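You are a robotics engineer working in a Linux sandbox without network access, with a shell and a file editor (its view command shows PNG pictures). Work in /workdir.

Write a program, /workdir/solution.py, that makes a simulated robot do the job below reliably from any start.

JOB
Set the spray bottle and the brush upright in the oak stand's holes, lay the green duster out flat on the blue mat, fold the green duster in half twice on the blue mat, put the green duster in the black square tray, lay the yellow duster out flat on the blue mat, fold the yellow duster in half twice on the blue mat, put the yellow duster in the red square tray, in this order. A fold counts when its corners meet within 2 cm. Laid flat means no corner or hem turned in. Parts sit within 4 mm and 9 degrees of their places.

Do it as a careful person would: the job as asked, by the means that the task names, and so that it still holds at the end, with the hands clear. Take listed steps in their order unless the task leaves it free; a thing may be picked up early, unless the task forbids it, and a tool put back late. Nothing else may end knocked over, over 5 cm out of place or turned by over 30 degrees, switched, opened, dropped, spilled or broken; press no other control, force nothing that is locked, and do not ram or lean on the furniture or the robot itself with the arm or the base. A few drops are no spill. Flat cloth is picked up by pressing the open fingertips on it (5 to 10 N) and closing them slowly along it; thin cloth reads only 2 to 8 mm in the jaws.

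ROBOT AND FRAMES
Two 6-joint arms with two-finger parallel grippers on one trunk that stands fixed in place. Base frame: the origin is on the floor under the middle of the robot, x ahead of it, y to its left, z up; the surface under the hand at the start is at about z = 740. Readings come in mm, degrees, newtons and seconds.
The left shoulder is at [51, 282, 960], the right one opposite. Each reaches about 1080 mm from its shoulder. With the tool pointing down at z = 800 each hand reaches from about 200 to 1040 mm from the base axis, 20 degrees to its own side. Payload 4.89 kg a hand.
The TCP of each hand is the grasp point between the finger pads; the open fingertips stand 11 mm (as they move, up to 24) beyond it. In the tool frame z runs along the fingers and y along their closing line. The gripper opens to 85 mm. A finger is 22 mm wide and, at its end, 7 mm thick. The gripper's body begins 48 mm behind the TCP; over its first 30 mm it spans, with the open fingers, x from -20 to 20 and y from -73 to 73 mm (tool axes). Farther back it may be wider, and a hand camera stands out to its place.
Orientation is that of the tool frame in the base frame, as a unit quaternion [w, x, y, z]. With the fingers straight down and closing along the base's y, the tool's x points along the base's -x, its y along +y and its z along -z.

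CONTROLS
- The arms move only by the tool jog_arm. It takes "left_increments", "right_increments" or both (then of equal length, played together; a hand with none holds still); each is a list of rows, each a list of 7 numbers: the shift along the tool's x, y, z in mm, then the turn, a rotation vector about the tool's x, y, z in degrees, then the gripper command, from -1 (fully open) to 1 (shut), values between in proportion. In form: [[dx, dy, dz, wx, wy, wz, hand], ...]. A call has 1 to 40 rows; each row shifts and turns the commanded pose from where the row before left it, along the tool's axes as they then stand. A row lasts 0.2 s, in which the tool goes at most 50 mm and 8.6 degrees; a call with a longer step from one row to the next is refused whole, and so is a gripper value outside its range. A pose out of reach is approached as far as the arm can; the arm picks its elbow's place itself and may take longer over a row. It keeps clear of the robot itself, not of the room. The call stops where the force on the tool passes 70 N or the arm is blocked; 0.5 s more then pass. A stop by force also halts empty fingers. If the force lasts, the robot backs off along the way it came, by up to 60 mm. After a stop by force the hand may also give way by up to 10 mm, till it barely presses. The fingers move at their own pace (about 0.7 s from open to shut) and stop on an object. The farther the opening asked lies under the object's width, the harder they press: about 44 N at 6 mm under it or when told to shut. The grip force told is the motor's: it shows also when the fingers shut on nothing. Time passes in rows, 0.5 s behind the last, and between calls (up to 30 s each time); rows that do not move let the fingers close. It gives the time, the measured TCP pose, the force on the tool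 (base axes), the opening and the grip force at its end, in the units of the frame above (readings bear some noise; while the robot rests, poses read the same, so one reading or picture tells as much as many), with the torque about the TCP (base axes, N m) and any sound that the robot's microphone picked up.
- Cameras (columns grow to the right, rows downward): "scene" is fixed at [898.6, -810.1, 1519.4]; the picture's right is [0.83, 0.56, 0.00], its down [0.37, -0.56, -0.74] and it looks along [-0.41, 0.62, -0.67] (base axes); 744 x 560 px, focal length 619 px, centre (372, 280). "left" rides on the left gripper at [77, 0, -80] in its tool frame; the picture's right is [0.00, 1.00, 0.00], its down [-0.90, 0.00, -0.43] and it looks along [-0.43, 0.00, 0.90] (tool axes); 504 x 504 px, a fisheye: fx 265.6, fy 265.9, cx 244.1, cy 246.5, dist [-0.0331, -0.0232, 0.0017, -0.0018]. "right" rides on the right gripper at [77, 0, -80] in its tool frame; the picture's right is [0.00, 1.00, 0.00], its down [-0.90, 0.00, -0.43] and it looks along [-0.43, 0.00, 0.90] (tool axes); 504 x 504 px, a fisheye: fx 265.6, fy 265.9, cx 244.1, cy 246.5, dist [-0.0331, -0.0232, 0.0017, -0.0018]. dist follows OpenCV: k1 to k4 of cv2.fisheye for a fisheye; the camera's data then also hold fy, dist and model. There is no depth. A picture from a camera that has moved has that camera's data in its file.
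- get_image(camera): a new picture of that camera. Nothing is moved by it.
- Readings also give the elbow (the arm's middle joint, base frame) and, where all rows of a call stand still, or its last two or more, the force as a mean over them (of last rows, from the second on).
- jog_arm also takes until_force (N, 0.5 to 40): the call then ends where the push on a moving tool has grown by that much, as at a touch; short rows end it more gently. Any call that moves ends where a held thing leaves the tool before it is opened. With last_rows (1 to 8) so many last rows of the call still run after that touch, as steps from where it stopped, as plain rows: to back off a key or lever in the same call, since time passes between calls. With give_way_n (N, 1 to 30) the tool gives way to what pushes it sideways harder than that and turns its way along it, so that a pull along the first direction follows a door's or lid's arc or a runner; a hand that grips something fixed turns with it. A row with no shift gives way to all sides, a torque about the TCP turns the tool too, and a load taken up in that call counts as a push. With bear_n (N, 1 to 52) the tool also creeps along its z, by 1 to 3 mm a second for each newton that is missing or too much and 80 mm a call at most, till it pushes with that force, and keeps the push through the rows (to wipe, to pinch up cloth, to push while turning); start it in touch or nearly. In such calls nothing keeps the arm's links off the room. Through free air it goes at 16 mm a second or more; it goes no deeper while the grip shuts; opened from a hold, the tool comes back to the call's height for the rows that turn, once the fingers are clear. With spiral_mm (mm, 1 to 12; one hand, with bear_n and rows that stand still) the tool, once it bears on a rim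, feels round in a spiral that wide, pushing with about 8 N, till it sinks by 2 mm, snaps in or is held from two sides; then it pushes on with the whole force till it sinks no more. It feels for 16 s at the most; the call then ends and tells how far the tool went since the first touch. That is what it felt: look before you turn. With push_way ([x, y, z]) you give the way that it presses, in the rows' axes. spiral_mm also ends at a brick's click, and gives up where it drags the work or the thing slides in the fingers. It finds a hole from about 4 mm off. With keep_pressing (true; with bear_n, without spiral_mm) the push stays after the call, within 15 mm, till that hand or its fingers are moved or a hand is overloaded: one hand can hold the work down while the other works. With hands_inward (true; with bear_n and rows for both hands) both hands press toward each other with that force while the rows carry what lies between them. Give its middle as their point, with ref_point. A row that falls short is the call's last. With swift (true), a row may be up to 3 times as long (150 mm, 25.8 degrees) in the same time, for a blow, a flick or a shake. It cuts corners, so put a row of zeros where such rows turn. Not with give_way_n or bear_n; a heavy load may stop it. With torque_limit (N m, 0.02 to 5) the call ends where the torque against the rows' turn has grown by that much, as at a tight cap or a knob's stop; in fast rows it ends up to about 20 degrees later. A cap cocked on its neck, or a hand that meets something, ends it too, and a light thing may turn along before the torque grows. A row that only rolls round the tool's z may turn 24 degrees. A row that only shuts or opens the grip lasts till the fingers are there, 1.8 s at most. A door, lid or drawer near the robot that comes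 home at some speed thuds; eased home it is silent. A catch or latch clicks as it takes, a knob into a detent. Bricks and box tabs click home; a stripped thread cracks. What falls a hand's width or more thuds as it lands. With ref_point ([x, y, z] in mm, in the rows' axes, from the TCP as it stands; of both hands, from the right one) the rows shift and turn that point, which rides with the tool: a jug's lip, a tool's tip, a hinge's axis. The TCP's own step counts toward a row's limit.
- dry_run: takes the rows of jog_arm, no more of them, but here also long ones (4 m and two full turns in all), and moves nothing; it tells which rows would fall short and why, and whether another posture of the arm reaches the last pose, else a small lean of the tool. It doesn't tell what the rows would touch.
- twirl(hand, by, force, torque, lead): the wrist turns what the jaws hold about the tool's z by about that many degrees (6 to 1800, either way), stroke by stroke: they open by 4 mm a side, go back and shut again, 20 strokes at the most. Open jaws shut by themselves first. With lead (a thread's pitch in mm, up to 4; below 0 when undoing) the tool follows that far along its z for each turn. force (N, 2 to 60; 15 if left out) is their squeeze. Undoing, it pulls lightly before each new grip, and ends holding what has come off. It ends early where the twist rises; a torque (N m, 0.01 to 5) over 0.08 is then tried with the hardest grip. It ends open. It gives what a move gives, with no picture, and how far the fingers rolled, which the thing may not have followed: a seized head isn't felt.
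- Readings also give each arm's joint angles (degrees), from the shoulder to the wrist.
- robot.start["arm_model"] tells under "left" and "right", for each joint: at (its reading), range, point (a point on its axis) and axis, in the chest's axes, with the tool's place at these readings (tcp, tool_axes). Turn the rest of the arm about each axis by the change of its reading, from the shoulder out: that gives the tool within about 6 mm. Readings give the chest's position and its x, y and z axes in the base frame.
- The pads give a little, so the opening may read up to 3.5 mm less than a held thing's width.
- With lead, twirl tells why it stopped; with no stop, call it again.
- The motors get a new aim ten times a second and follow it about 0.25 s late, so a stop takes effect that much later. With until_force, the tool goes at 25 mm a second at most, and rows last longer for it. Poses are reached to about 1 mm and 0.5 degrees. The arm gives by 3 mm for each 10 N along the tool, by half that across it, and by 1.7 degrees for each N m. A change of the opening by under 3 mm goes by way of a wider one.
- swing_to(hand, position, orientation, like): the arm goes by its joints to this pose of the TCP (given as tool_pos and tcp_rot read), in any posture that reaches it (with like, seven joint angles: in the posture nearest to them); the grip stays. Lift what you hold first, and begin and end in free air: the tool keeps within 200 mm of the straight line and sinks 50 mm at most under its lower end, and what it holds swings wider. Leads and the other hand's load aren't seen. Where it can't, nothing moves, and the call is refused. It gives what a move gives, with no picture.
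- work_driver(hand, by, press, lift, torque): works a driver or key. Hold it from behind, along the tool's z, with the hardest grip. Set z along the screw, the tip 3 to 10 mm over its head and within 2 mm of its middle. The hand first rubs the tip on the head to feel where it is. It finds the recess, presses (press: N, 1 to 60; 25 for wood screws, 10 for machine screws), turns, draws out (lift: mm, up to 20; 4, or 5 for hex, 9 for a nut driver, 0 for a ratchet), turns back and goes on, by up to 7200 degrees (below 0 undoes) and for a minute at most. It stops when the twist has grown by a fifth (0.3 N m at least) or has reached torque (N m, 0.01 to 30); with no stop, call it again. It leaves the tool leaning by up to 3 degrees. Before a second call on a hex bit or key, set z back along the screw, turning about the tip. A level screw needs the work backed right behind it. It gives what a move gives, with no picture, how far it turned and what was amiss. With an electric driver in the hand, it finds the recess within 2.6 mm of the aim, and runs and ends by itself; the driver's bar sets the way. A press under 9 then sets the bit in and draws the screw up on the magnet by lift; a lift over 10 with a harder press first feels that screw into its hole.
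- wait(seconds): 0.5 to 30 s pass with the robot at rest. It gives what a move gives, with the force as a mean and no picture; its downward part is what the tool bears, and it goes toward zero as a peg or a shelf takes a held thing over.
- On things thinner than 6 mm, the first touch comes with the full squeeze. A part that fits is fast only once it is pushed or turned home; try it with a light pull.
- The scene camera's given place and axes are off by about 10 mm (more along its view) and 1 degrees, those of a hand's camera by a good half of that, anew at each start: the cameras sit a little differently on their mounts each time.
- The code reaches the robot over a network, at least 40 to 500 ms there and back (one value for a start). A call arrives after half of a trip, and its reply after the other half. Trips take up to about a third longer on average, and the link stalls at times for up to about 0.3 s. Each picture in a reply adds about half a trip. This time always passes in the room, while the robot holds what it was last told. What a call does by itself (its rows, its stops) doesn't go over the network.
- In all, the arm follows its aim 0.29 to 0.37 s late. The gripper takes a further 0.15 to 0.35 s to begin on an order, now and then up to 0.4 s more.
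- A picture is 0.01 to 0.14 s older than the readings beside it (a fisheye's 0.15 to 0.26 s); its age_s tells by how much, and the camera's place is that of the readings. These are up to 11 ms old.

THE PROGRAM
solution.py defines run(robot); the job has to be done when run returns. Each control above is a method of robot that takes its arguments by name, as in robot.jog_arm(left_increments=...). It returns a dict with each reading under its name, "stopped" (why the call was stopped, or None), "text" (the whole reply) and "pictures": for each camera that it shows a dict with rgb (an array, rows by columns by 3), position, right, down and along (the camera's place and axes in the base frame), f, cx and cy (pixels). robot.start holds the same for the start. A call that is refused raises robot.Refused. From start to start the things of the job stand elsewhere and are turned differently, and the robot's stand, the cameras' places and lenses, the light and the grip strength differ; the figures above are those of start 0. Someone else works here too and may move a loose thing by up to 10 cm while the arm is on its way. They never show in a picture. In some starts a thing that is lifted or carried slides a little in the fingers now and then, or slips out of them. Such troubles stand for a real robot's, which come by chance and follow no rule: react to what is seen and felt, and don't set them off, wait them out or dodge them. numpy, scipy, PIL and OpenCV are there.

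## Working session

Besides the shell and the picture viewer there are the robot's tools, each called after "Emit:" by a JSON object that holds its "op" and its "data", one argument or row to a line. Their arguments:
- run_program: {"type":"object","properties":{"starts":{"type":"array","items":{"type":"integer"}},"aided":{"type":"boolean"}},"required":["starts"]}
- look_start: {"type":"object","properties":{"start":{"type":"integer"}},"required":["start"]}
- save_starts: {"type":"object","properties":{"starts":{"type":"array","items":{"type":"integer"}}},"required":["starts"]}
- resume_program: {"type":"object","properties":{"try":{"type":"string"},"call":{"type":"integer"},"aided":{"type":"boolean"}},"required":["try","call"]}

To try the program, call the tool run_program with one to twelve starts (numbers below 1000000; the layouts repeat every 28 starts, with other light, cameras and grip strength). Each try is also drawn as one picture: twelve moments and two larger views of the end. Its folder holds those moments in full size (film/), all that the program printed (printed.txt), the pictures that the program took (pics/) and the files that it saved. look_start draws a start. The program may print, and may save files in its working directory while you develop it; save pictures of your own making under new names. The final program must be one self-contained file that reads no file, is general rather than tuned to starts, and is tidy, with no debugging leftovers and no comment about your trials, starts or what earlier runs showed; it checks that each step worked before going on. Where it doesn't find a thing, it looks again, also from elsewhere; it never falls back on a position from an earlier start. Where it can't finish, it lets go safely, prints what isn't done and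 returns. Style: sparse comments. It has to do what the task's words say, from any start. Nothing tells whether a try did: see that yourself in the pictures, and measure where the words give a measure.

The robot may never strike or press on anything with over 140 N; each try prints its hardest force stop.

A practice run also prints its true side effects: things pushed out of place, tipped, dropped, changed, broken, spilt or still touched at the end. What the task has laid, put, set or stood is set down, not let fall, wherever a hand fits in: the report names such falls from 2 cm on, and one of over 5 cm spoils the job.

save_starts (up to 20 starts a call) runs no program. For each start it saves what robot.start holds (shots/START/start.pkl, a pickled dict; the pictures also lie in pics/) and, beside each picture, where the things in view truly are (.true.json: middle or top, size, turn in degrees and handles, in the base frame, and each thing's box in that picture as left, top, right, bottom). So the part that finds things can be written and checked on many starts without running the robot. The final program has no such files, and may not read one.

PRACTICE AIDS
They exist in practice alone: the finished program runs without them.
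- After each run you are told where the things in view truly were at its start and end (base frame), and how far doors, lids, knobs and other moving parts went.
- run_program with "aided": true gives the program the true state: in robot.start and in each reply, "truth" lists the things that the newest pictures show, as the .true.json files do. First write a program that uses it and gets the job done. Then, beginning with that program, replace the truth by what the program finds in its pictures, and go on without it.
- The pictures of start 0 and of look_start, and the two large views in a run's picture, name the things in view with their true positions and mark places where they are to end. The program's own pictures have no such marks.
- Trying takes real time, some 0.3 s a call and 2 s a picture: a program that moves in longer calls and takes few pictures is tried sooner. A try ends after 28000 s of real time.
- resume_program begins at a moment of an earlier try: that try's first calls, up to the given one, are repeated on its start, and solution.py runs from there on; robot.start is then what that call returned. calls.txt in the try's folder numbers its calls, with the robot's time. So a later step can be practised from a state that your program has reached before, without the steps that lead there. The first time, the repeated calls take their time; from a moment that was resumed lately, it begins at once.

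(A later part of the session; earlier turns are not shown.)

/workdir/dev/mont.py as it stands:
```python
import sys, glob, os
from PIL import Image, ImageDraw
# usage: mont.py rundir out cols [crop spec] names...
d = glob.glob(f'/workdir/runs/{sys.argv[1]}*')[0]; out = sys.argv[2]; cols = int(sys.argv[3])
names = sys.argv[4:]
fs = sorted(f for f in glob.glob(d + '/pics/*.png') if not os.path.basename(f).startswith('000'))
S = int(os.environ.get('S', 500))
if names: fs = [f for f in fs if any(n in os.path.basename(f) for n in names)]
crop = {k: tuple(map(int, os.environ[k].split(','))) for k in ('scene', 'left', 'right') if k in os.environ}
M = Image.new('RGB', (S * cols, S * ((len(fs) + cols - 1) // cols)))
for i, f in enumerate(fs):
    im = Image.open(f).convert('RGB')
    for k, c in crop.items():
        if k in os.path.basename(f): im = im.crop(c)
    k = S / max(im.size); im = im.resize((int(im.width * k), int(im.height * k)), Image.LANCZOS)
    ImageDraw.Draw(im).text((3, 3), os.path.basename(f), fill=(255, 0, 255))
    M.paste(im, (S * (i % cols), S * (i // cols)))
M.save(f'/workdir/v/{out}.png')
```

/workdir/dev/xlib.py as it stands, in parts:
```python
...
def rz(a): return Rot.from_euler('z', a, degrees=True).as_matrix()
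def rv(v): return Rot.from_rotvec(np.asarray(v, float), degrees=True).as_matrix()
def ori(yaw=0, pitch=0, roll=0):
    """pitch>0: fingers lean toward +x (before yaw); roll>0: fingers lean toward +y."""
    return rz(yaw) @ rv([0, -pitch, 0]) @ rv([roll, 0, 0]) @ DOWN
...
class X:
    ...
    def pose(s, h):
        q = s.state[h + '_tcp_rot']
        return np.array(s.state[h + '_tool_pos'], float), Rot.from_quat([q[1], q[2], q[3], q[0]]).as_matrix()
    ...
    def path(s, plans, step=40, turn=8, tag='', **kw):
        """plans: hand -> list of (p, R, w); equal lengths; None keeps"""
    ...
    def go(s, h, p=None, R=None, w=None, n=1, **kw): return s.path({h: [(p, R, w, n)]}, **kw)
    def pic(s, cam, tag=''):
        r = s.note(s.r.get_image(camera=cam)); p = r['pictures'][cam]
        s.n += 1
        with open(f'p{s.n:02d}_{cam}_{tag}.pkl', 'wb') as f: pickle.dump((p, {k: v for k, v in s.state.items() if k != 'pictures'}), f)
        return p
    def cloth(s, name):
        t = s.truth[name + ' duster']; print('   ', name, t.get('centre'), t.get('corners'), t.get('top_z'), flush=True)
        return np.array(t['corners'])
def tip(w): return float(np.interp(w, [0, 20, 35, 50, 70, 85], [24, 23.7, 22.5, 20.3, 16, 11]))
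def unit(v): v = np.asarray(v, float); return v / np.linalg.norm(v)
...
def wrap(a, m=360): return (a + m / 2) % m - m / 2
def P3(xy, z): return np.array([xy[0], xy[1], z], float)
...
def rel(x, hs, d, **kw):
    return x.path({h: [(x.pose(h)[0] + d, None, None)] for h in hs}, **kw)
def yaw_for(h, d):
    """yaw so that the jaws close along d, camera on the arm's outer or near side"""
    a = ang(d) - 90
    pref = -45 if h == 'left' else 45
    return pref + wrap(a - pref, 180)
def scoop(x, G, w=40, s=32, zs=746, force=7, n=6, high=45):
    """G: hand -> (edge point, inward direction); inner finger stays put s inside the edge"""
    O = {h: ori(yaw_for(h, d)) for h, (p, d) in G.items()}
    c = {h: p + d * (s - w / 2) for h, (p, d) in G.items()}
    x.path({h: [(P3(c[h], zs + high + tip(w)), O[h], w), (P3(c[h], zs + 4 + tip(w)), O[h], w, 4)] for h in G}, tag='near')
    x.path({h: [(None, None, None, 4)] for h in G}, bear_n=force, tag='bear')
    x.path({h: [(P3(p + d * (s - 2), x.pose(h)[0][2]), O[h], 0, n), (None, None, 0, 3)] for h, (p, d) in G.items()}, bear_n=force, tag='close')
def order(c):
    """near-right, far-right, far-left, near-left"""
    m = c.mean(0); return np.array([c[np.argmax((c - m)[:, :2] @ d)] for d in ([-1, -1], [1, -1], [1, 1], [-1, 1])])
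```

Emit:
{"op": "resume_program", "data": {
  "try": "005_start0",
  "call": 47,
  "aided": true
}}

```text
start 0: the program ran to its end; ended at 90 s after 22 calls; force stops 0; side effects: none; picture: runs/006_start0/film.png
truly, at the start (base frame, mm): oak stand middle [600.0, -470.0, 756.0], turned 178.0 degrees; spray bottle middle [474.0, -480.0, 790.0], turned -56.0 degrees; dusting brush middle [416.0, -438.0, 780.0], turned -108.0 degrees; green duster middle [512.0, 360.0, 751.0]; blue mat top [635.0, 45.0, 742.0], turned -90.0 degrees; duster tray black top [513.0, -275.0, 744.0], turned -26.0 degrees; yellow duster middle [791.0, 385.0, 753.0]; duster tray red top [757.0, -238.0, 744.0], turned -95.0 degrees; square tray middle [513.0, -275.0, 750.0], turned -26.0 degrees; spacer frame middle [620.0, -905.0, 754.0], turned -90.0 degrees
truly, at the end (base frame, mm): oak stand middle [600.0, -470.0, 756.0], turned 178.0 degrees; spray bottle middle [474.0, -480.0, 790.0], turned -56.0 degrees; dusting brush middle [416.0, -438.0, 780.0], turned -108.0 degrees; green duster middle [669.0, -5.0, 758.0]; blue mat top [635.0, 45.0, 742.0], turned -90.0 degrees; duster tray black top [513.0, -275.0, 744.0], turned -26.0 degrees; yellow duster middle [791.0, 385.0, 753.0]; duster tray red top [757.0, -238.0, 744.0], turned -95.0 degrees; square tray middle [757.0, -238.0, 750.0], turned -95.0 degrees; square tray middle [513.0, -275.0, 750.0], turned -26.0 degrees
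    green [663.0, 51.0, 752.0] [[709.0, -82.0, 745.0], [715.0, 172.0, 745.0], [612.0, 182.0, 746.0], [617.0, -78.0, 757.0]] 769.0
: t=73.6 | l [663.9, 178.3, 850.9] F[0.4, 0.5, -0.7] w49.8 g0.0 | r [699.4, -230.1, 902.4] F[0.2, 0.1, 0.1] w85.2 g0.1  
near: t=75.5 | l [663.3, 161.9, 776.6] F[0.5, -0.3, 0.5] w49.8 g0.1  
bear: t=77.0 | l [663.3, 161.9, 771.0] F[-0.2, 0.4, 5.8] w50.1 g0.6  
close: t=79.5 | l [664.2, 139.9, 774.2] F[1.5, 0.5, 7.9] w6.4 g26.0  
    green [664.0, 51.0, 752.0] [[707.0, -82.0, 745.0], [705.0, 175.0, 745.0], [620.0, 178.0, 758.0], [616.0, -74.0, 758.0]] 778.0
: t=81.2 | l [663.8, 111.8, 826.5] F[0.1, 0.0, 0.3] w6.4 g24.2  
    green [665.0, 47.0, 760.0] [[707.0, -82.0, 745.0], [713.0, 177.0, 745.0], [647.0, 159.0, 791.0], [616.0, -74.0, 758.0]] 828.0
: t=82.9 | l [664.5, 47.4, 856.7] F[0.5, -0.5, -0.5] w6.4 g24.4  
    green [667.0, 28.0, 769.0] [[714.0, 125.0, 745.0], [608.0, 71.0, 764.0], [616.0, -74.0, 757.0], [707.0, -82.0, 745.0]] 858.0
: t=85.3 | l [663.1, -43.3, 791.9] F[1.0, -0.1, 1.5] w6.4 g24.9  
    green [669.0, -3.0, 758.0] [[707.0, -82.0, 745.0], [719.0, 89.0, 757.0], [608.0, 45.0, 761.0], [615.0, -74.0, 758.0]] 799.0
: t=87.1 | l [662.6, -65.4, 791.9] F[0.5, 0.7, -0.6] w50.6 g0.0  
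    green [669.0, -4.0, 759.0] [[707.0, -82.0, 745.0], [719.0, 89.0, 757.0], [608.0, 45.0, 760.0], [615.0, -74.0, 758.0]] 803.0
: t=89.2 | l [662.2, -65.3, 881.3] F[-1.6, -0.2, 0.3] w50.6 g0.1  
    green [669.0, -5.0, 758.0] [[707.0, -82.0, 745.0], [719.0, 89.0, 756.0], [608.0, 47.0, 759.0], [615.0, -74.0, 757.0]] 788.0
```

```bash
cd /workdir/dev; r=$(ls ../runs | tail -1); S=400 scene=400,180,640,380 python3 mont.py $r m 5
```

```text
(no output)
```

View /workdir/v/m.png

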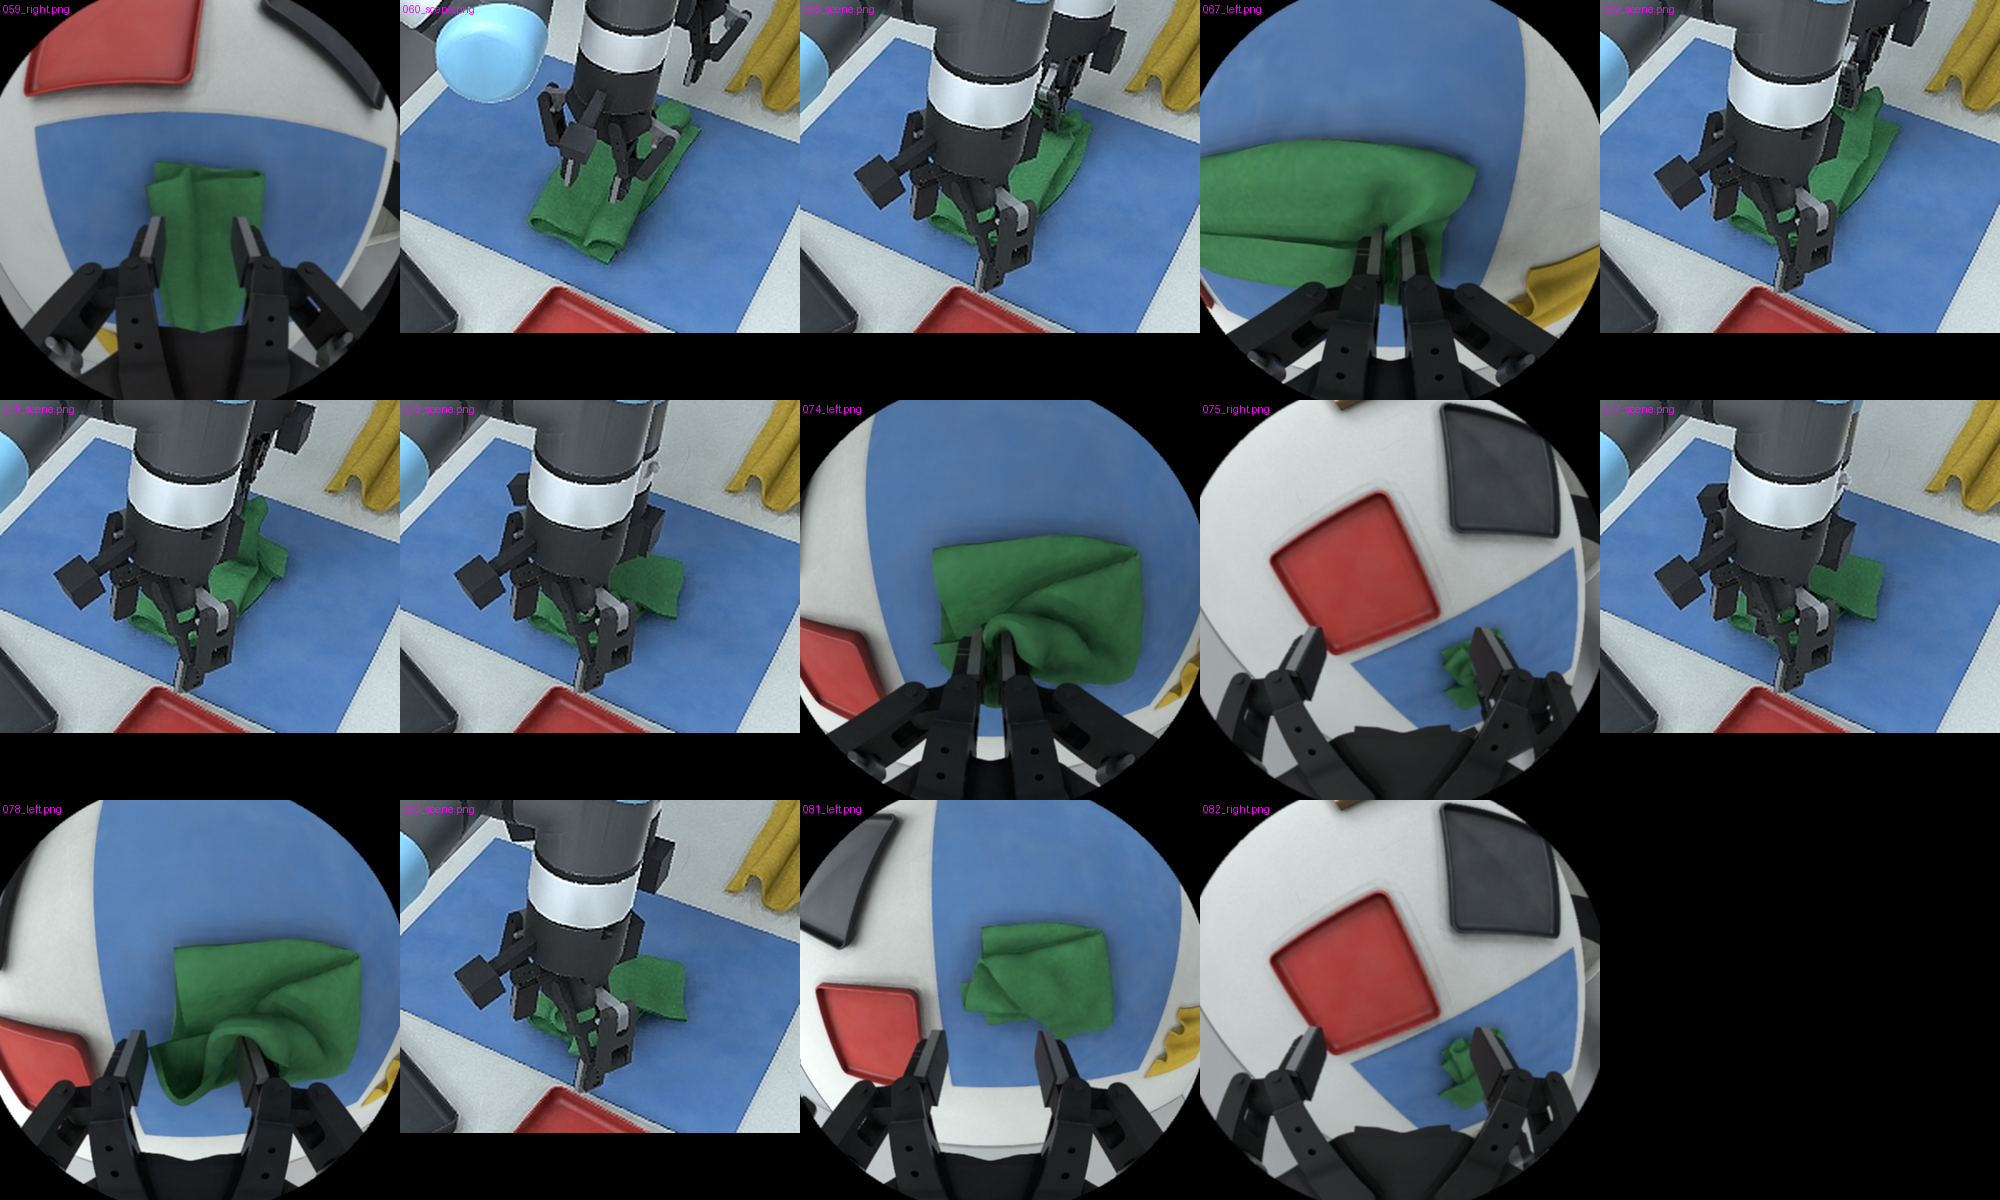

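```bash
cd /workdir/dev; cat >> xlib.py <<'EOF'
B = ('left', 'right')
PARK = {'left': [450, 400, 1000], 'right': [380, -560, 1000]}
def park(x, hs=B): x.path({h: [(PARK[h], ori(0), None)] for h in hs}, step=50)
def look(x, name, cams=()):
    x.pic('scene')
    for c in cams: x.pic(c)
    return order(x.cloth(name))[:, :2]
def release(x, D, w=40, up=70):
    """D: hand -> direction in which the jaws' middle moves as they open"""
    x.path({h: [(x.pose(h)[0] + P3(d * (w / 2 - 2), 0), None, w, 4), (x.pose(h)[0] + P3(d * (w / 2 - 2), up), None, w, 4)] for h, d in D.items()}, tag='release')
def arc(a, b, h, n=16, t0=0, t1=1):
    return [(a + (b - a) * (1 - np.cos(np.pi * t)) / 2 + [0, 0, h * np.sin(np.pi * t)], None, 0) for t in np.linspace(t0, t1, n + 1)[1:]]
def flatten(x, name, goal):
    c = look(x, name)
    u = unit(c[3] - c[0]); v = np.array([u[1], -u[0]])
    x.path({'left': [(P3(c[3], 880), ori(-90), 40)], 'right': [(P3(c[0], 880), ori(90), 40)]})
    scoop(x, {'left': (c[3] - u * 20, v), 'right': (c[0] + u * 20, v)})
    L = np.linalg.norm(x.pose('left')[0] - x.pose('right')[0])
    m = (x.pose('left')[0] + x.pose('right')[0]) / 2
    if m[0] < goal[0] + 70:
        rel(x, B, [(goal[0] + 70 - m[0]) * .5, 0, 80], step=20)
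    else: rel(x, B, [0, 0, 40], step=20)
    x.path({h: [([goal[0] + dx, goal[1] + s * L / 2, z], ori(-90 * s), 0) for dx, z in ((80, 850), (25, 795), (0, 774))] for h, s in (('left', 1), ('right', -1))}, step=15)
    release(x, {h: np.array([-1., 0]) for h in B})
def fold1(x, name, back=30, z=780):
    c = look(x, name, ['left'])
    u = unit(c[3] - c[0]); v = np.array([u[1], -u[0]])
    scoop(x, {'left': (c[3] - u * 20, v), 'right': (c[0] + u * 20, v)})
    st = {h: x.pose(h)[0] for h in B}
    L = np.linalg.norm(st['left'] - st['right'])
    e = unit(c[2] - c[1]); m = (c[2] + c[1]) / 2 - v * back
    ends = {'left': m + e * L / 2, 'right': m - e * L / 2}
    x.path({h: arc(st[h], P3(ends[h], z), 80) for h in B})
    x.pic('left'); x.pic('right'); x.cloth(name)
    release(x, {h: v for h in B})
    x.pic('left'); x.pic('right'); x.cloth(name)
EOF
cat > e5.py <<'EOF'
def run(robot):
    x = X(robot)
    mat = np.array(x.truth['blue mat']['top'])
    c = order(x.cloth('green'))[:, :2]
    park(x, ['right'])
    u = unit(c[2] + c[3] - c[0] - c[1])
    a = (c[0] + c[1]) / 2
    scoop(x, {'left': (a, u)}, w=50, s=40, high=60)
    x.pic('left'); look(x, 'green')
    p = x.pose('left')[0]
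    x.path({'left': [(p + [0, 0, 25], None, 0), ([mat[0] + 30, mat[1] - 90, 795], ori(0), 0), ([mat[0] + 30, mat[1] - 100, 775], ori(0), 0)]}, step=20)
    look(x, 'green')
    release(x, {'left': np.array([0, -1.])}, up=100)
    flatten(x, 'green', mat[:2] + [-208 + 50, 0])
    fold1(x, 'green')
    park(x, ['right'])
    c = look(x, 'green')
    a = (c[2] + c[3]) / 2; b = (c[0] + c[1]) / 2; v = unit(b - a)
    scoop(x, {'left': (a, v)}, w=50, s=40, zs=752)
    look(x, 'green', ['left'])
    st = x.pose('left')[0]; en = P3(b - v * 36, 790)
    x.path({'left': arc(st, en, 75, 4, 0, .25)}); look(x, 'green')
    x.path({'left': arc(st, en, 75, 4, .25, .5)}); look(x, 'green')
    x.path({'left': arc(st, en, 75, 8, .5, 1)}); look(x, 'green', ['left'])
    release(x, {'left': v}, w=50, up=90)
    look(x, 'green', ['left'])
EOF
cat xlib.py e5.py > ../solution.py
```

```text
(no output)
```

Emit:
{"op": "run_program", "data": {
  "starts": [0,12],
  "aided": true
}}

```text
start 0: the program ran to its end; ended at 67 s after 45 calls; force stops 0; side effects: none; picture: runs/007_start0/film.png
truly, at the start (base frame, mm): oak stand middle [600.0, -470.0, 756.0], turned 178.0 degrees; spray bottle middle [474.0, -480.0, 790.0], turned -56.0 degrees; dusting brush middle [416.0, -438.0, 780.0], turned -108.0 degrees; green duster middle [512.0, 360.0, 751.0]; blue mat top [635.0, 45.0, 742.0], turned -90.0 degrees; duster tray black top [513.0, -275.0, 744.0], turned -26.0 degrees; yellow duster middle [791.0, 385.0, 753.0]; duster tray red top [757.0, -238.0, 744.0], turned -95.0 degrees; square tray middle [513.0, -275.0, 750.0], turned -26.0 degrees; spacer frame middle [620.0, -905.0, 754.0], turned -90.0 degrees
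truly, at the end (base frame, mm): oak stand middle [600.0, -470.0, 756.0], turned 178.0 degrees; spray bottle middle [474.0, -480.0, 790.0], turned -56.0 degrees; dusting brush middle [416.0, -438.0, 780.0], turned -108.0 degrees; green duster middle [654.0, -1.0, 756.0]; blue mat top [635.0, 45.0, 742.0], turned -90.0 degrees; duster tray black top [513.0, -275.0, 744.0], turned -26.0 degrees; yellow duster middle [791.0, 385.0, 753.0]; duster tray red top [757.0, -238.0, 744.0], turned -95.0 degrees; square tray middle [757.0, -238.0, 750.0], turned -95.0 degrees; square tray middle [513.0, -275.0, 750.0], turned -26.0 degrees
F[0.6, 0.0, 1.8] w4.3 g26.5  
release: t=34.1 | l [458.4, 148.8, 842.2] F[-0.2, 0.1, 0.1] w40.1 g0.0 | r [460.4, -59.9, 843.0] F[0.6, 0.2, 0.7] w40.5 g0.1  
    green [576.0, 49.0, 746.0] [[702.0, -30.0, 755.0], [699.0, 179.0, 745.0], [445.0, 169.0, 745.0], [451.0, -83.0, 745.0]] 759.0
near: t=36.0 | l [458.1, 150.0, 772.6] F[-0.5, 0.3, -0.6] w40.1 g0.1 | r [461.8, -62.3, 772.4] F[0.3, -0.2, -0.7] w40.5 g0.0  
bear: t=37.5 | l [459.2, 150.2, 766.9] F[0.5, 1.2, 7.6] w40.7 g1.1 | r [462.5, -62.3, 766.9] F[-0.5, -0.9, 8.3] w40.7 g1.1  
close: t=40.8 | l [475.2, 149.8, 769.3] F[-1.2, 0.7, 8.0] w4.0 g44.0 | r [479.7, -62.5, 769.1] F[-1.4, -0.4, 7.6] w7.6 g4.2  
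: t=44.7 | l [668.4, 178.3, 775.7] F[0.8, 0.5, 1.0] w4.0 g44.1 | r [672.2, -31.1, 778.4] F[-0.9, -0.2, 2.8] w4.0 g42.5  
    green [643.0, 67.0, 750.0] [[699.0, -36.0, 744.0], [705.0, 186.0, 745.0], [583.0, 197.0, 745.0], [593.0, -63.0, 755.0]] 768.0
release: t=47.2 | l [686.4, 180.0, 846.8] F[-0.6, -0.4, 0.1] w39.9 g0.0 | r [690.6, -30.3, 847.1] F[0.8, 0.0, -0.3] w39.6 g0.0  
    green [648.0, 66.0, 750.0] [[721.0, -56.0, 749.0], [695.0, 200.0, 759.0], [579.0, 192.0, 745.0], [592.0, -63.0, 754.0]] 768.0
: t=50.7 | r [378.6, -558.2, 1002.9] F[-0.3, -0.4, 0.5] w39.6 g0.1  
    green [648.0, 66.0, 750.0] [[721.0, -56.0, 749.0], [695.0, 200.0, 759.0], [579.0, 192.0, 745.0], [592.0, -63.0, 754.0]] 768.0
near: t=54.7 | l [637.7, 181.9, 776.2] F[-0.8, 0.5, 0.0] w49.4 g0.1  
bear: t=56.3 | l [637.8, 181.5, 768.1] F[0.0, -0.3, 5.6] w49.7 g0.9  
close: t=58.8 | l [641.2, 159.0, 771.7] F[-0.1, 1.3, 7.7] w7.6 g17.1  
    green [649.0, 66.0, 750.0] [[721.0, -53.0, 748.0], [702.0, 185.0, 745.0], [596.0, 189.0, 751.0], [592.0, -60.0, 754.0]] 768.0
: t=60.6 | l [642.5, 131.8, 824.2] F[0.0, 0.3, -0.4] w7.6 g17.0  
    green [649.0, 60.0, 763.0] [[722.0, -53.0, 749.0], [701.0, 161.0, 800.0], [597.0, 163.0, 806.0], [592.0, -60.0, 754.0]] 820.0
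: t=62.3 | l [646.9, 68.0, 856.2] F[0.9, -0.1, 0.3] w7.6 g16.8  
    green [651.0, 39.0, 775.0] [[721.0, -53.0, 748.0], [706.0, 97.0, 834.0], [601.0, 97.0, 839.0], [592.0, -60.0, 754.0]] 852.0
: t=64.7 | l [653.8, -23.6, 791.1] F[-0.6, -0.7, 1.7] w7.6 g16.5  
    green [654.0, 3.0, 757.0] [[721.0, -54.0, 755.0], [713.0, 67.0, 752.0], [586.0, 48.0, 755.0], [593.0, -59.0, 755.0]] 787.0
release: t=67.2 | l [655.2, -46.2, 880.1] F[-0.8, 0.8, -0.3] w50.6 g0.1  
    green [654.0, -1.0, 756.0] [[714.0, -75.0, 745.0], [713.0, 68.0, 751.0], [586.0, 50.0, 755.0], [604.0, -75.0, 768.0]] 782.0

start 12: the program ran to its end; ended at 80 s after 45 calls; force stops 0; side effects: none; picture: runs/007_start12/film.png
truly, at the start (base frame, mm): oak stand middle [897.0, -408.0, 756.0], turned 159.0 degrees; spray bottle middle [737.0, -453.0, 790.0], turned -26.0 degrees; dusting brush middle [661.0, -470.0, 780.0], turned 59.0 degrees; green duster middle [615.0, 381.0, 751.0]; blue mat top [735.0, 45.0, 742.0], turned -90.0 degrees; duster tray black top [616.0, -261.0, 744.0], turned -87.0 degrees; yellow duster middle [874.0, 402.0, 753.0]; duster tray red top [870.0, -240.0, 744.0], turned -78.0 degrees
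truly, at the end (base frame, mm): oak stand middle [897.0, -408.0, 756.0], turned 159.0 degrees; spray bottle middle [737.0, -453.0, 790.0], turned -26.0 degrees; dusting brush middle [661.0, -470.0, 780.0], turned 59.0 degrees; green duster middle [756.0, -10.0, 754.0]; blue mat top [735.0, 45.0, 742.0], turned -90.0 degrees; duster tray black top [616.0, -261.0, 744.0], turned -87.0 degrees; yellow duster middle [874.0, 402.0, 753.0]; duster tray red top [870.0, -240.0, 744.0], turned -78.0 degrees; square tray middle [870.0, -240.0, 750.0], turned -78.0 degrees; square tray middle [616.0, -261.0, 750.0], turned -87.0 degrees
] F[0.3, 0.3, -0.2] w4.3 g32.6  
release: t=39.1 | l [557.2, 149.8, 844.0] F[0.0, 0.6, -0.3] w40.5 g0.0 | r [558.2, -60.1, 843.7] F[0.5, -0.8, 0.6] w40.0 g0.1  
    green [677.0, 50.0, 746.0] [[800.0, -48.0, 766.0], [800.0, 181.0, 745.0], [545.0, 170.0, 745.0], [552.0, -84.0, 745.0]] 770.0
near: t=41.9 | l [557.4, 151.6, 771.2] F[0.3, -0.7, 1.2] w40.5 g0.0 | r [563.7, -63.9, 772.3] F[0.3, -0.7, -1.0] w40.0 g0.0  
bear: t=43.7 | l [558.0, 151.8, 766.7] F[-0.4, 0.6, 6.9] w40.8 g1.7 | r [564.6, -64.1, 767.1] F[-0.5, -0.2, 6.9] w40.5 g1.2  
close: t=46.4 | l [574.6, 151.0, 769.1] F[-1.4, -0.1, 6.6] w6.7 g6.5 | r [580.9, -62.1, 769.1] F[-1.8, -0.1, 6.4] w4.2 g32.5  
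: t=50.5 | l [770.2, 173.3, 775.4] F[0.3, -0.1, 0.6] w6.0 g4.1 | r [769.3, -42.3, 777.0] F[-0.1, 0.6, 1.5] w4.2 g32.8  
    green [742.0, 60.0, 750.0] [[800.0, -79.0, 747.0], [802.0, 183.0, 745.0], [676.0, 190.0, 748.0], [691.0, -71.0, 756.0]] 765.0
release: t=54.0 | l [787.9, 172.5, 847.5] F[-0.9, 0.1, 0.1] w39.6 g0.0 | r [788.4, -42.3, 845.1] F[-0.4, 0.5, -0.5] w39.5 g0.1  
    green [747.0, 59.0, 749.0] [[830.0, -58.0, 754.0], [792.0, 194.0, 759.0], [672.0, 186.0, 749.0], [698.0, -74.0, 755.0]] 765.0
: t=58.5 | r [377.8, -557.3, 1000.5] F[0.2, 0.1, 0.2] w39.5 g0.0  
    green [747.0, 59.0, 749.0] [[830.0, -58.0, 754.0], [792.0, 194.0, 759.0], [672.0, 186.0, 749.0], [698.0, -74.0, 755.0]] 765.0
near: t=63.8 | l [733.4, 176.0, 775.0] F[0.0, -0.4, 0.4] w49.9 g0.1  
bear: t=65.5 | l [733.4, 175.6, 767.5] F[-1.7, -1.4, 7.1] w50.8 g2.1  
close: t=68.3 | l [736.9, 153.4, 771.3] F[0.0, 0.8, 7.8] w7.0 g17.1  
    green [748.0, 60.0, 749.0] [[829.0, -55.0, 754.0], [794.0, 185.0, 745.0], [691.0, 184.0, 751.0], [697.0, -70.0, 754.0]] 767.0
: t=70.9 | l [740.4, 125.9, 823.0] F[0.8, 1.0, 0.3] w7.0 g17.3  
    green [749.0, 54.0, 762.0] [[829.0, -55.0, 754.0], [795.0, 161.0, 796.0], [695.0, 157.0, 805.0], [697.0, -70.0, 754.0]] 819.0
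: t=73.1 | l [748.1, 62.4, 855.5] F[0.2, 0.2, 0.9] w7.0 g17.0  
    green [751.0, 32.0, 775.0] [[829.0, -55.0, 754.0], [804.0, 96.0, 828.0], [700.0, 91.0, 838.0], [697.0, -70.0, 754.0]] 852.0
: t=76.1 | l [759.2, -31.3, 791.3] F[0.0, -0.2, 0.7] w7.0 g17.5  
    green [756.0, -4.0, 757.0] [[828.0, -55.0, 752.0], [811.0, 63.0, 755.0], [685.0, 41.0, 755.0], [696.0, -69.0, 754.0]] 789.0
release: t=79.5 | l [761.9, -53.6, 879.4] F[-0.3, 0.5, 0.2] w50.1 g0.0  
    green [756.0, -10.0, 754.0] [[824.0, -77.0, 745.0], [811.0, 64.0, 755.0], [684.0, 41.0, 755.0], [713.0, -87.0, 765.0]] 779.0
```

```bash
cd /workdir/dev; r=$(ls ../runs | tail -2 | head -1); S=400 scene=370,140,680,400 python3 mont.py $r m 5;  r=$(ls ../runs | tail -1); S=400 scene=370,140,680,400 python3 mont.py $r m2 5
```

```text
(no output)
```

View /workdir/v/m.png

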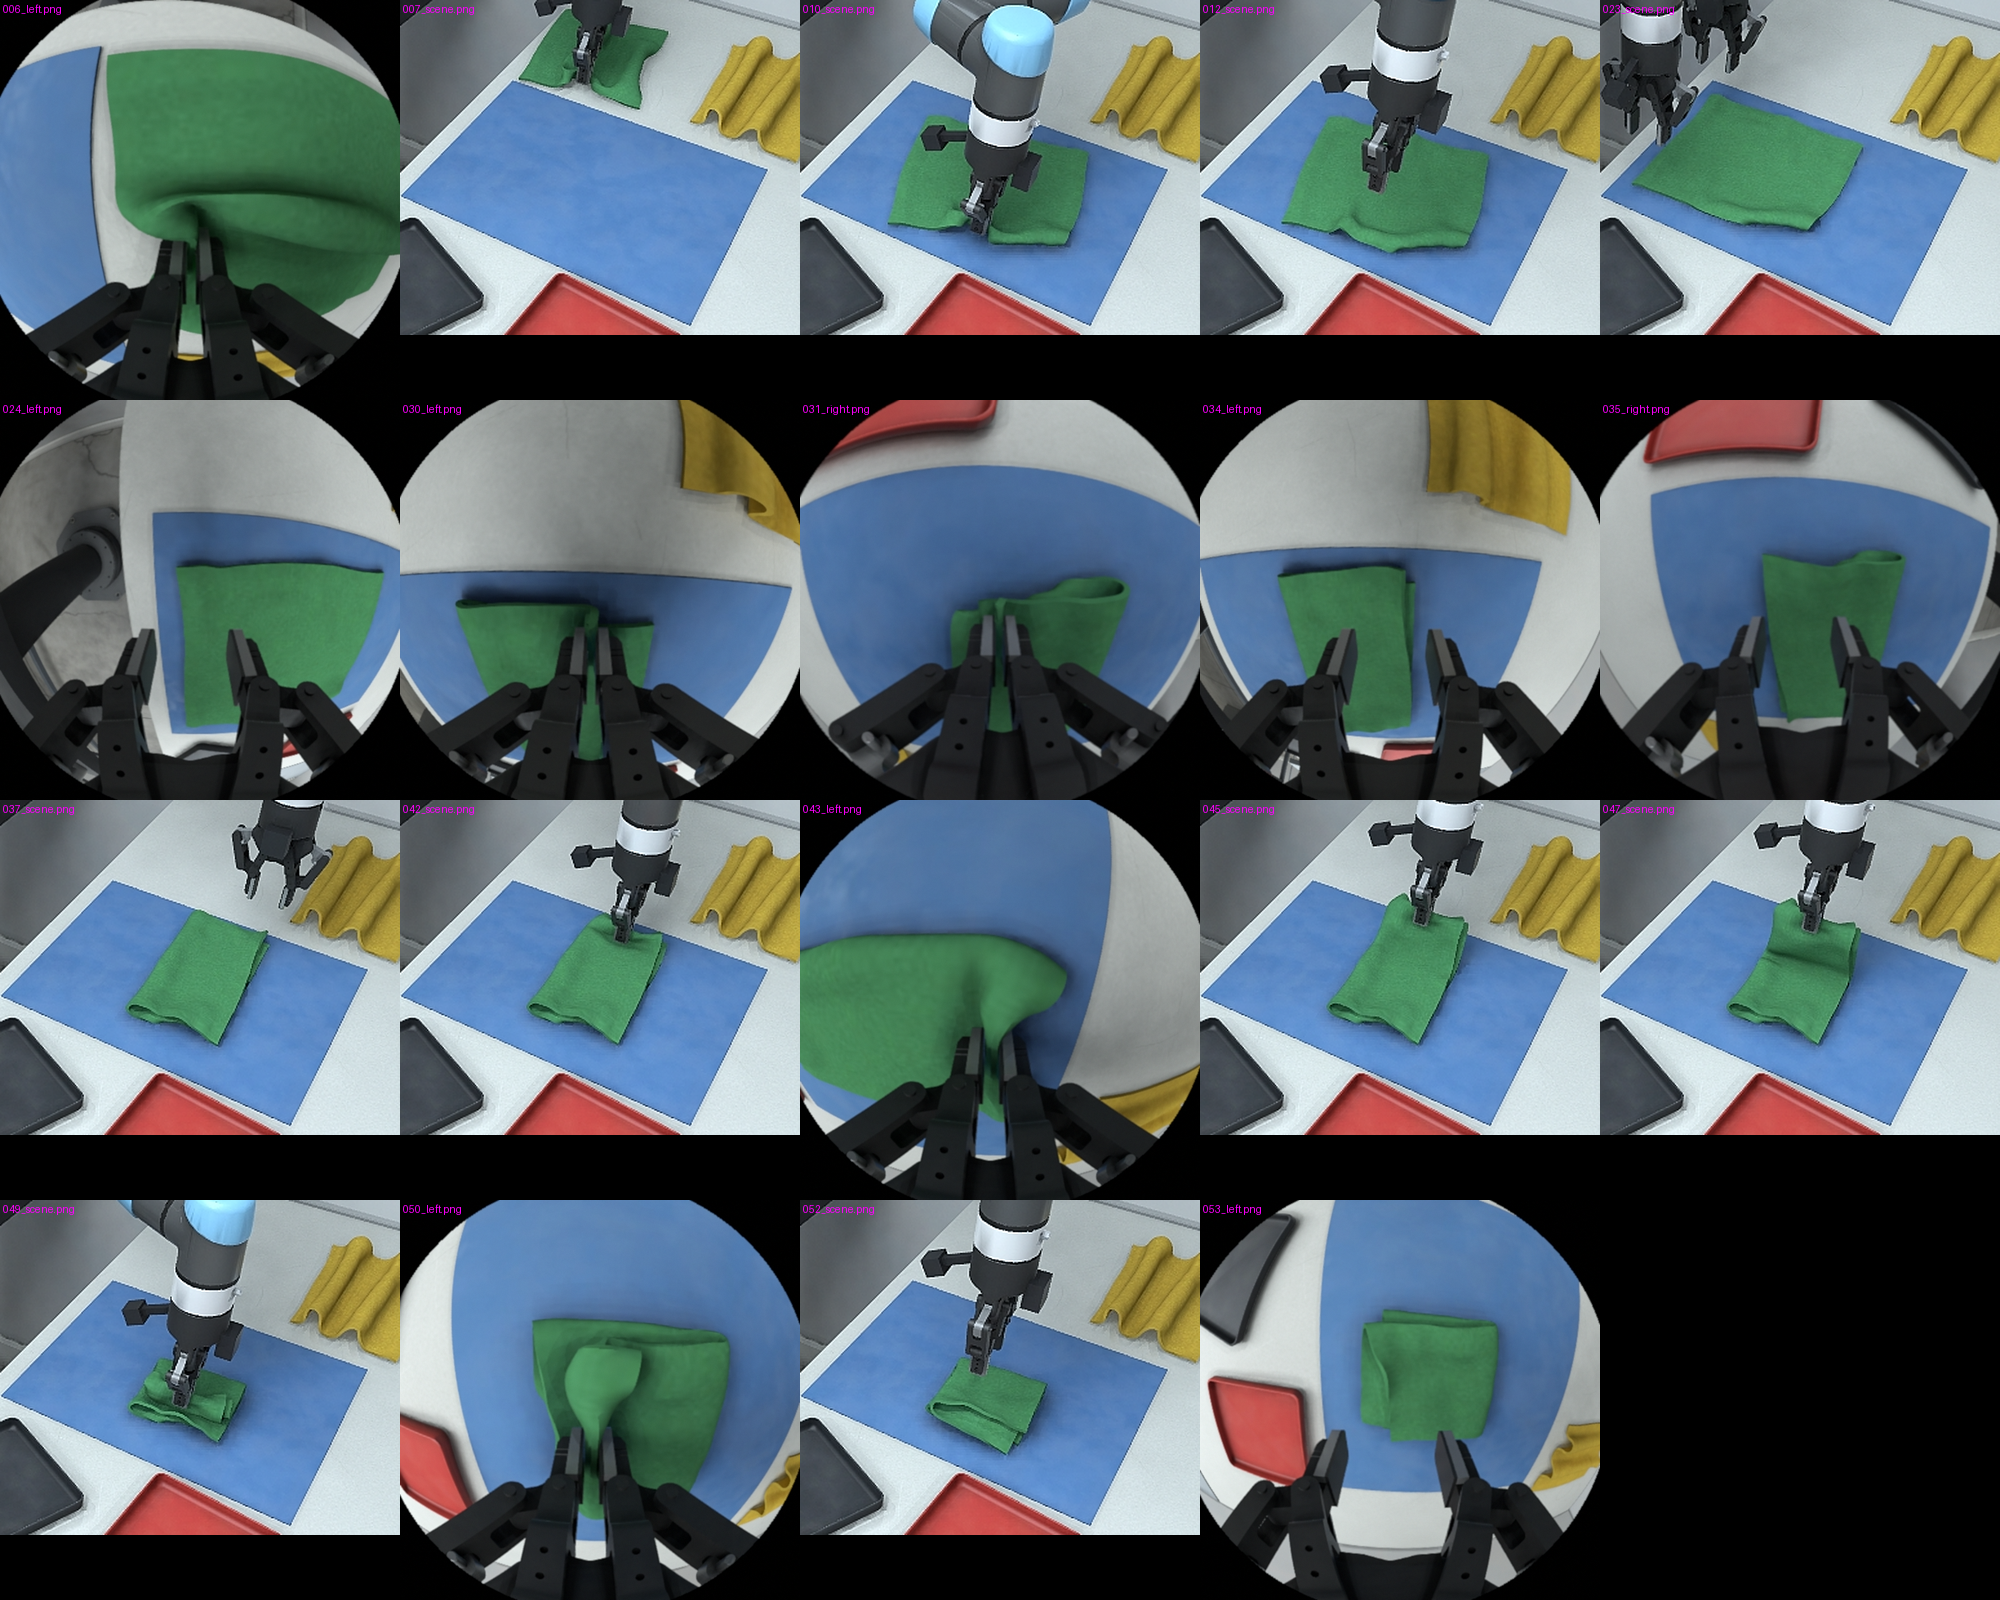

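```bash
cd /workdir/dev; cat > cam.py <<'EOF'
import numpy as np, cv2, pickle
def project(p, X):
    X = np.asarray(X, float); d = X - p['position']
    a, b, c = d @ p['right'], d @ p['down'], d @ p['along']
    if p.get('model') == 'fisheye':
        r = np.hypot(a, b) + 1e-9; th = np.arctan2(r, c); k = p['dist']
        td = th * (1 + k[0] * th**2 + k[1] * th**4 + k[2] * th**6 + k[3] * th**8)
        return np.stack([p['cx'] + p['f'] * td * a / r, p['cy'] + p['fy'] * td * b / r], -1)
    return np.stack([p['cx'] + p['f'] * a / c, p['cy'] + p['f'] * b / c], -1)
def ortho(p, x0, x1, y0, y1, z, res=1.):
    xs = np.arange(x1, x0, -res); ys = np.arange(y1, y0, -res)
    X = np.stack([*np.meshgrid(xs, ys, indexing='ij'), np.full((len(xs), len(ys)), z)], -1)
    uv = project(p, X).astype(np.float32)
    return cv2.remap(p['rgb'], uv[..., 0], uv[..., 1], cv2.INTER_CUBIC)
EOF
python3 -c "
from cam import *
from PIL import Image
ims=[]
for s in (7,1):
    st=pickle.load(open(f'../shots/{s}/start.pkl','rb'))
    o=ortho(st['pictures']['scene'],400,1500,-800,900,740,2).copy()
    for x in range(400,1500,100): cv2.line(o,(0,(1500-x)//2),(850,(1500-x)//2),(255,0,255),1); cv2.putText(o,str(x),(0,(1500-x)//2),0,.4,(255,255,0))
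    for y in range(-800,900,100): cv2.line(o,((900-y)//2,0),((900-y)//2,550),(255,0,255),1); cv2.putText(o,str(y),((900-y)//2,540),0,.4,(255,255,0))
    ims.append(o)
Image.fromarray(np.hstack(ims)).save('../v/m.png')
"
```

```text
(no output)
```

View /workdir/v/m.png

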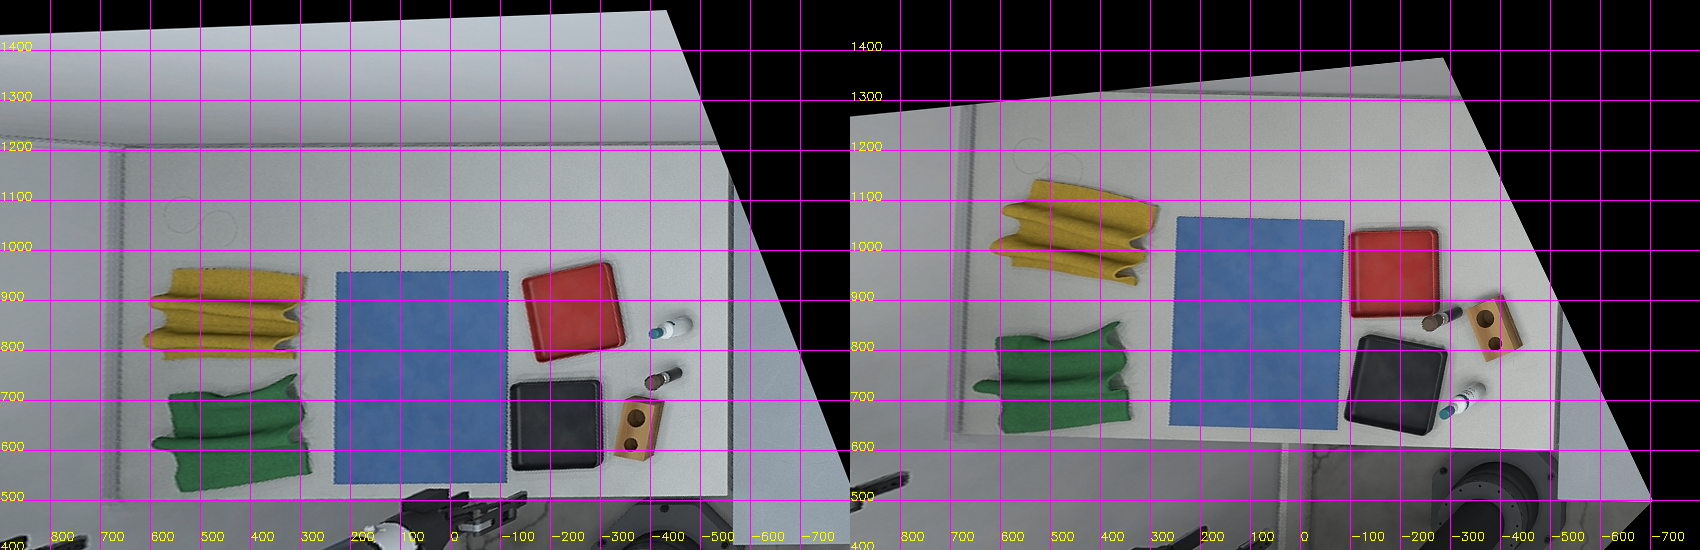

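```bash
cd /workdir/dev; cat >> xlib.py <<'EOF'
def arm(h, p, R):
    """stretch of the arm (817 = straight) and the first wrist joint's place"""
    s = 1 if h == 'left' else -1
    base = np.array([60, 420 * s, 960.]); W = p - 242 * R[:, 2]; d = W - base
    r = np.hypot(d[0], d[1]); th = np.arctan2(d[1], d[0]) + s * np.arcsin(min(1, 133.5 / r))
    f = np.array([np.cos(th), np.sin(th), 0]); n = np.array([-f[1], f[0], 0])
    a5 = unit(np.cross(R[:, 2], n))
    w1 = W - 100 * a5 + s * 127 * n
    return np.hypot((w1 - base) @ f, w1[2] - 960), w1
def lean(R, d, a): return rv(np.array([d[1], -d[0], 0]) * a) @ R
def low(R, w):
    """from the TCP to the lowest part of the fingertips"""
    return R @ np.array([-11 * np.clip(R[2, 0] / .03, -1, 1), 0, tip(w)])
def scoop2(x, G, w=40, s=32, zs=746, force=7, n=6, high=45, wall=None):
    O = {}; c = {}
    for h, (p, d) in G.items():
        R0 = ori(yaw_for(h, d)); c[h] = p + d * (s - w / 2); side = np.array([-d[1], d[0]])
        for a in sorted(range(-35, 36, 5), key=abs):
            R = lean(R0, side, a); ok = True
            for q, z in ((c[h], zs + high), (c[h], zs), (p + d * s, zs)):
                st, w1 = arm(h, P3(q, z) - R[:, 2] * tip(w), R)
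                ok &= st < 800 and (wall is None or w1[1] < wall - 90)
            if ok: break
        O[h] = R; print('   lean', h, a, st, w1)
    def at(h, q, z): t = P3(q, z) - O[h][:, 2] * tip(w); t[2] = z - low(O[h], w)[2]; return t
    x.path({h: [(at(h, c[h], zs + high), O[h], w), (at(h, c[h], zs + 4), O[h], w, 4)] for h in G}, tag='near')
    x.path({h: [(None, None, None, 4)] for h in G}, bear_n=force, tag='bear')
    x.path({h: [(x.pose(h)[0] + P3(d * (w / 2 - 2), 0), O[h], 0, n), (None, None, 0, 3)] for h, (p, d) in G.items()}, bear_n=force, tag='close')
def tipof(x, h): p, R = x.pose(h); return p + R[:, 2] * 24
def tp(h, t, R, w=0, d=(1, 0)):
    for a in range(0, 50, 3):
        R1 = lean(R, d, a)
        if arm(h, t - R1[:, 2] * 24, R1)[0] < 800: break
    return (t - R1[:, 2] * 24, R1, w)
def layout(x, name, mat):
    c = look(x, name)
    u = unit(c[3] - c[0]); v = np.array([u[1], -u[0]])
    x.path({'left': [([c[3][0], mat[1] + 350, 900], ori(-90), 40)], 'right': [([c[0][0] - 60, c[0][1] - 100, 880], ori(90), 40)]})
    scoop2(x, {'left': (c[3] - u * 20, v), 'right': (c[0] + u * 20, v)}, wall=mat[1] + 600)
    look(x, name, B)
    t = {h: tipof(x, h) for h in B}; R = {h: x.pose(h)[1] for h in B}
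    L = np.linalg.norm(t['left'] - t['right']); S = {'left': 1, 'right': -1}
    x0 = mat[0] - 208 + 30; y = mat[1] - .25 * mat[1]
    x.path({h: [(t[h] + [0, 0, 30] - R[h][:, 2] * 24, R[h], 0), (t[h] + [30, -60, 150] - R[h][:, 2] * 24, R[h], 0), (t[h] + [30, -140, 250] - R[h][:, 2] * 24, R[h], 0),
                tp(h, np.array([x0 - 40, y + S[h] * L / 2, 990]), ori(-90 * S[h]))] for h in B}, step=25)
    look(x, name)
    x.path({h: [tp(h, np.array([x0 + dx, y + S[h] * L / 2, z]), ori(-90 * S[h])) for dx, z in ((-30, 965), (30, 930), (120, 840), (190, 775), (222, 750))] for h in B}, step=15)
    look(x, name)
    release(x, {h: np.array([1., 0]) for h in B})
def fold1(x, name, back=30, z=780):
    c = look(x, name, ['left'])
    u = unit(c[2] - c[1]); v = -np.array([u[1], -u[0]])
    scoop2(x, {'left': (c[2] - u * 20, v), 'right': (c[1] + u * 20, v)})
    st = {h: tipof(x, h) for h in B}; R = {h: x.pose(h)[1] for h in B}
    L = np.linalg.norm(st['left'] - st['right'])
    e = unit(c[3] - c[0]); m = (c[3] + c[0]) / 2 - v * back
    ends = {'left': m + e * L / 2, 'right': m - e * L / 2}
    x.path({h: arc(st[h] - R[h][:, 2] * 24, P3(ends[h], z - 24) - R[h][:, 2] * 24, 80) for h in B})
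    x.pic('left'); x.pic('right'); x.cloth(name)
    release(x, {h: v for h in B})
    x.pic('left'); x.pic('right'); x.cloth(name)
def fold2(x, name):
    park(x, ['right'])
    c = look(x, name)
    a = (c[2] + c[3]) / 2; b = (c[0] + c[1]) / 2; v = unit(b - a)
    scoop2(x, {'left': (a, v)}, w=50, s=40, zs=752)
    st = x.pose('left')[0]; en = P3(b - v * 36, 790)
    x.path({'left': arc(st, en, 75)}); look(x, name, ['left'])
    release(x, {'left': v}, w=50, up=90)
    c = look(x, name, ['left'])
    x.go('left', P3(c[0] + [-20, -70], 800), ori(45), 85); x.pic('left')
    x.go('left', P3(c[0] + [-20, -70], 900))
def stow(x, name, tray):
    park(x, ['left'])
    c = look(x, name)
    a = (c[2] + c[3]) / 2; b = (c[0] + c[1]) / 2; v = unit(b - a); L = np.linalg.norm(b - a)
    x.go('right', P3(a, 900), ori(0), 60)
    scoop2(x, {'right': (a, v)}, w=60, s=45, zs=764)
    look(x, name, ['right'])
    p = x.pose('right')[0]
    x.path({'right': [(p + P3(v * 10, 40), None, 0), (p + P3(v * 50, 130), None, 0)]}, step=15)
    look(x, name, ['right'])
    T = np.array(tray['top'][:2]); a = wrap(tray['yaw'], 90); d = rz(a)[:2, :2] @ [0, -1.]
    g = T - d * (L / 2 - 43); R = ori(a)
    x.path({'right': [(P3(g + d * 95, 895), R, 0), (P3(g + d * 90, 860), R, 0), (P3(g + d * 50, 825), R, 0), (P3(g, 785), R, 0)]}, step=15)
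    look(x, name, ['right'])
    release(x, {'right': -d}, w=60, up=100)
    look(x, name, ['right'])
EOF
cat > e6.py <<'EOF'
def run(robot):
    x = X(robot)
    print(arm('left', *x.pose('left')), arm('right', *x.pose('right')))
    mat = np.array(x.truth['blue mat']['top'])
    layout(x, 'green', mat)
    fold1(x, 'green')
    fold2(x, 'green')
    stow(x, 'green', x.truth['duster tray black'])
EOF
cat xlib.py e6.py > ../solution.py
```

```text
(no output)
```

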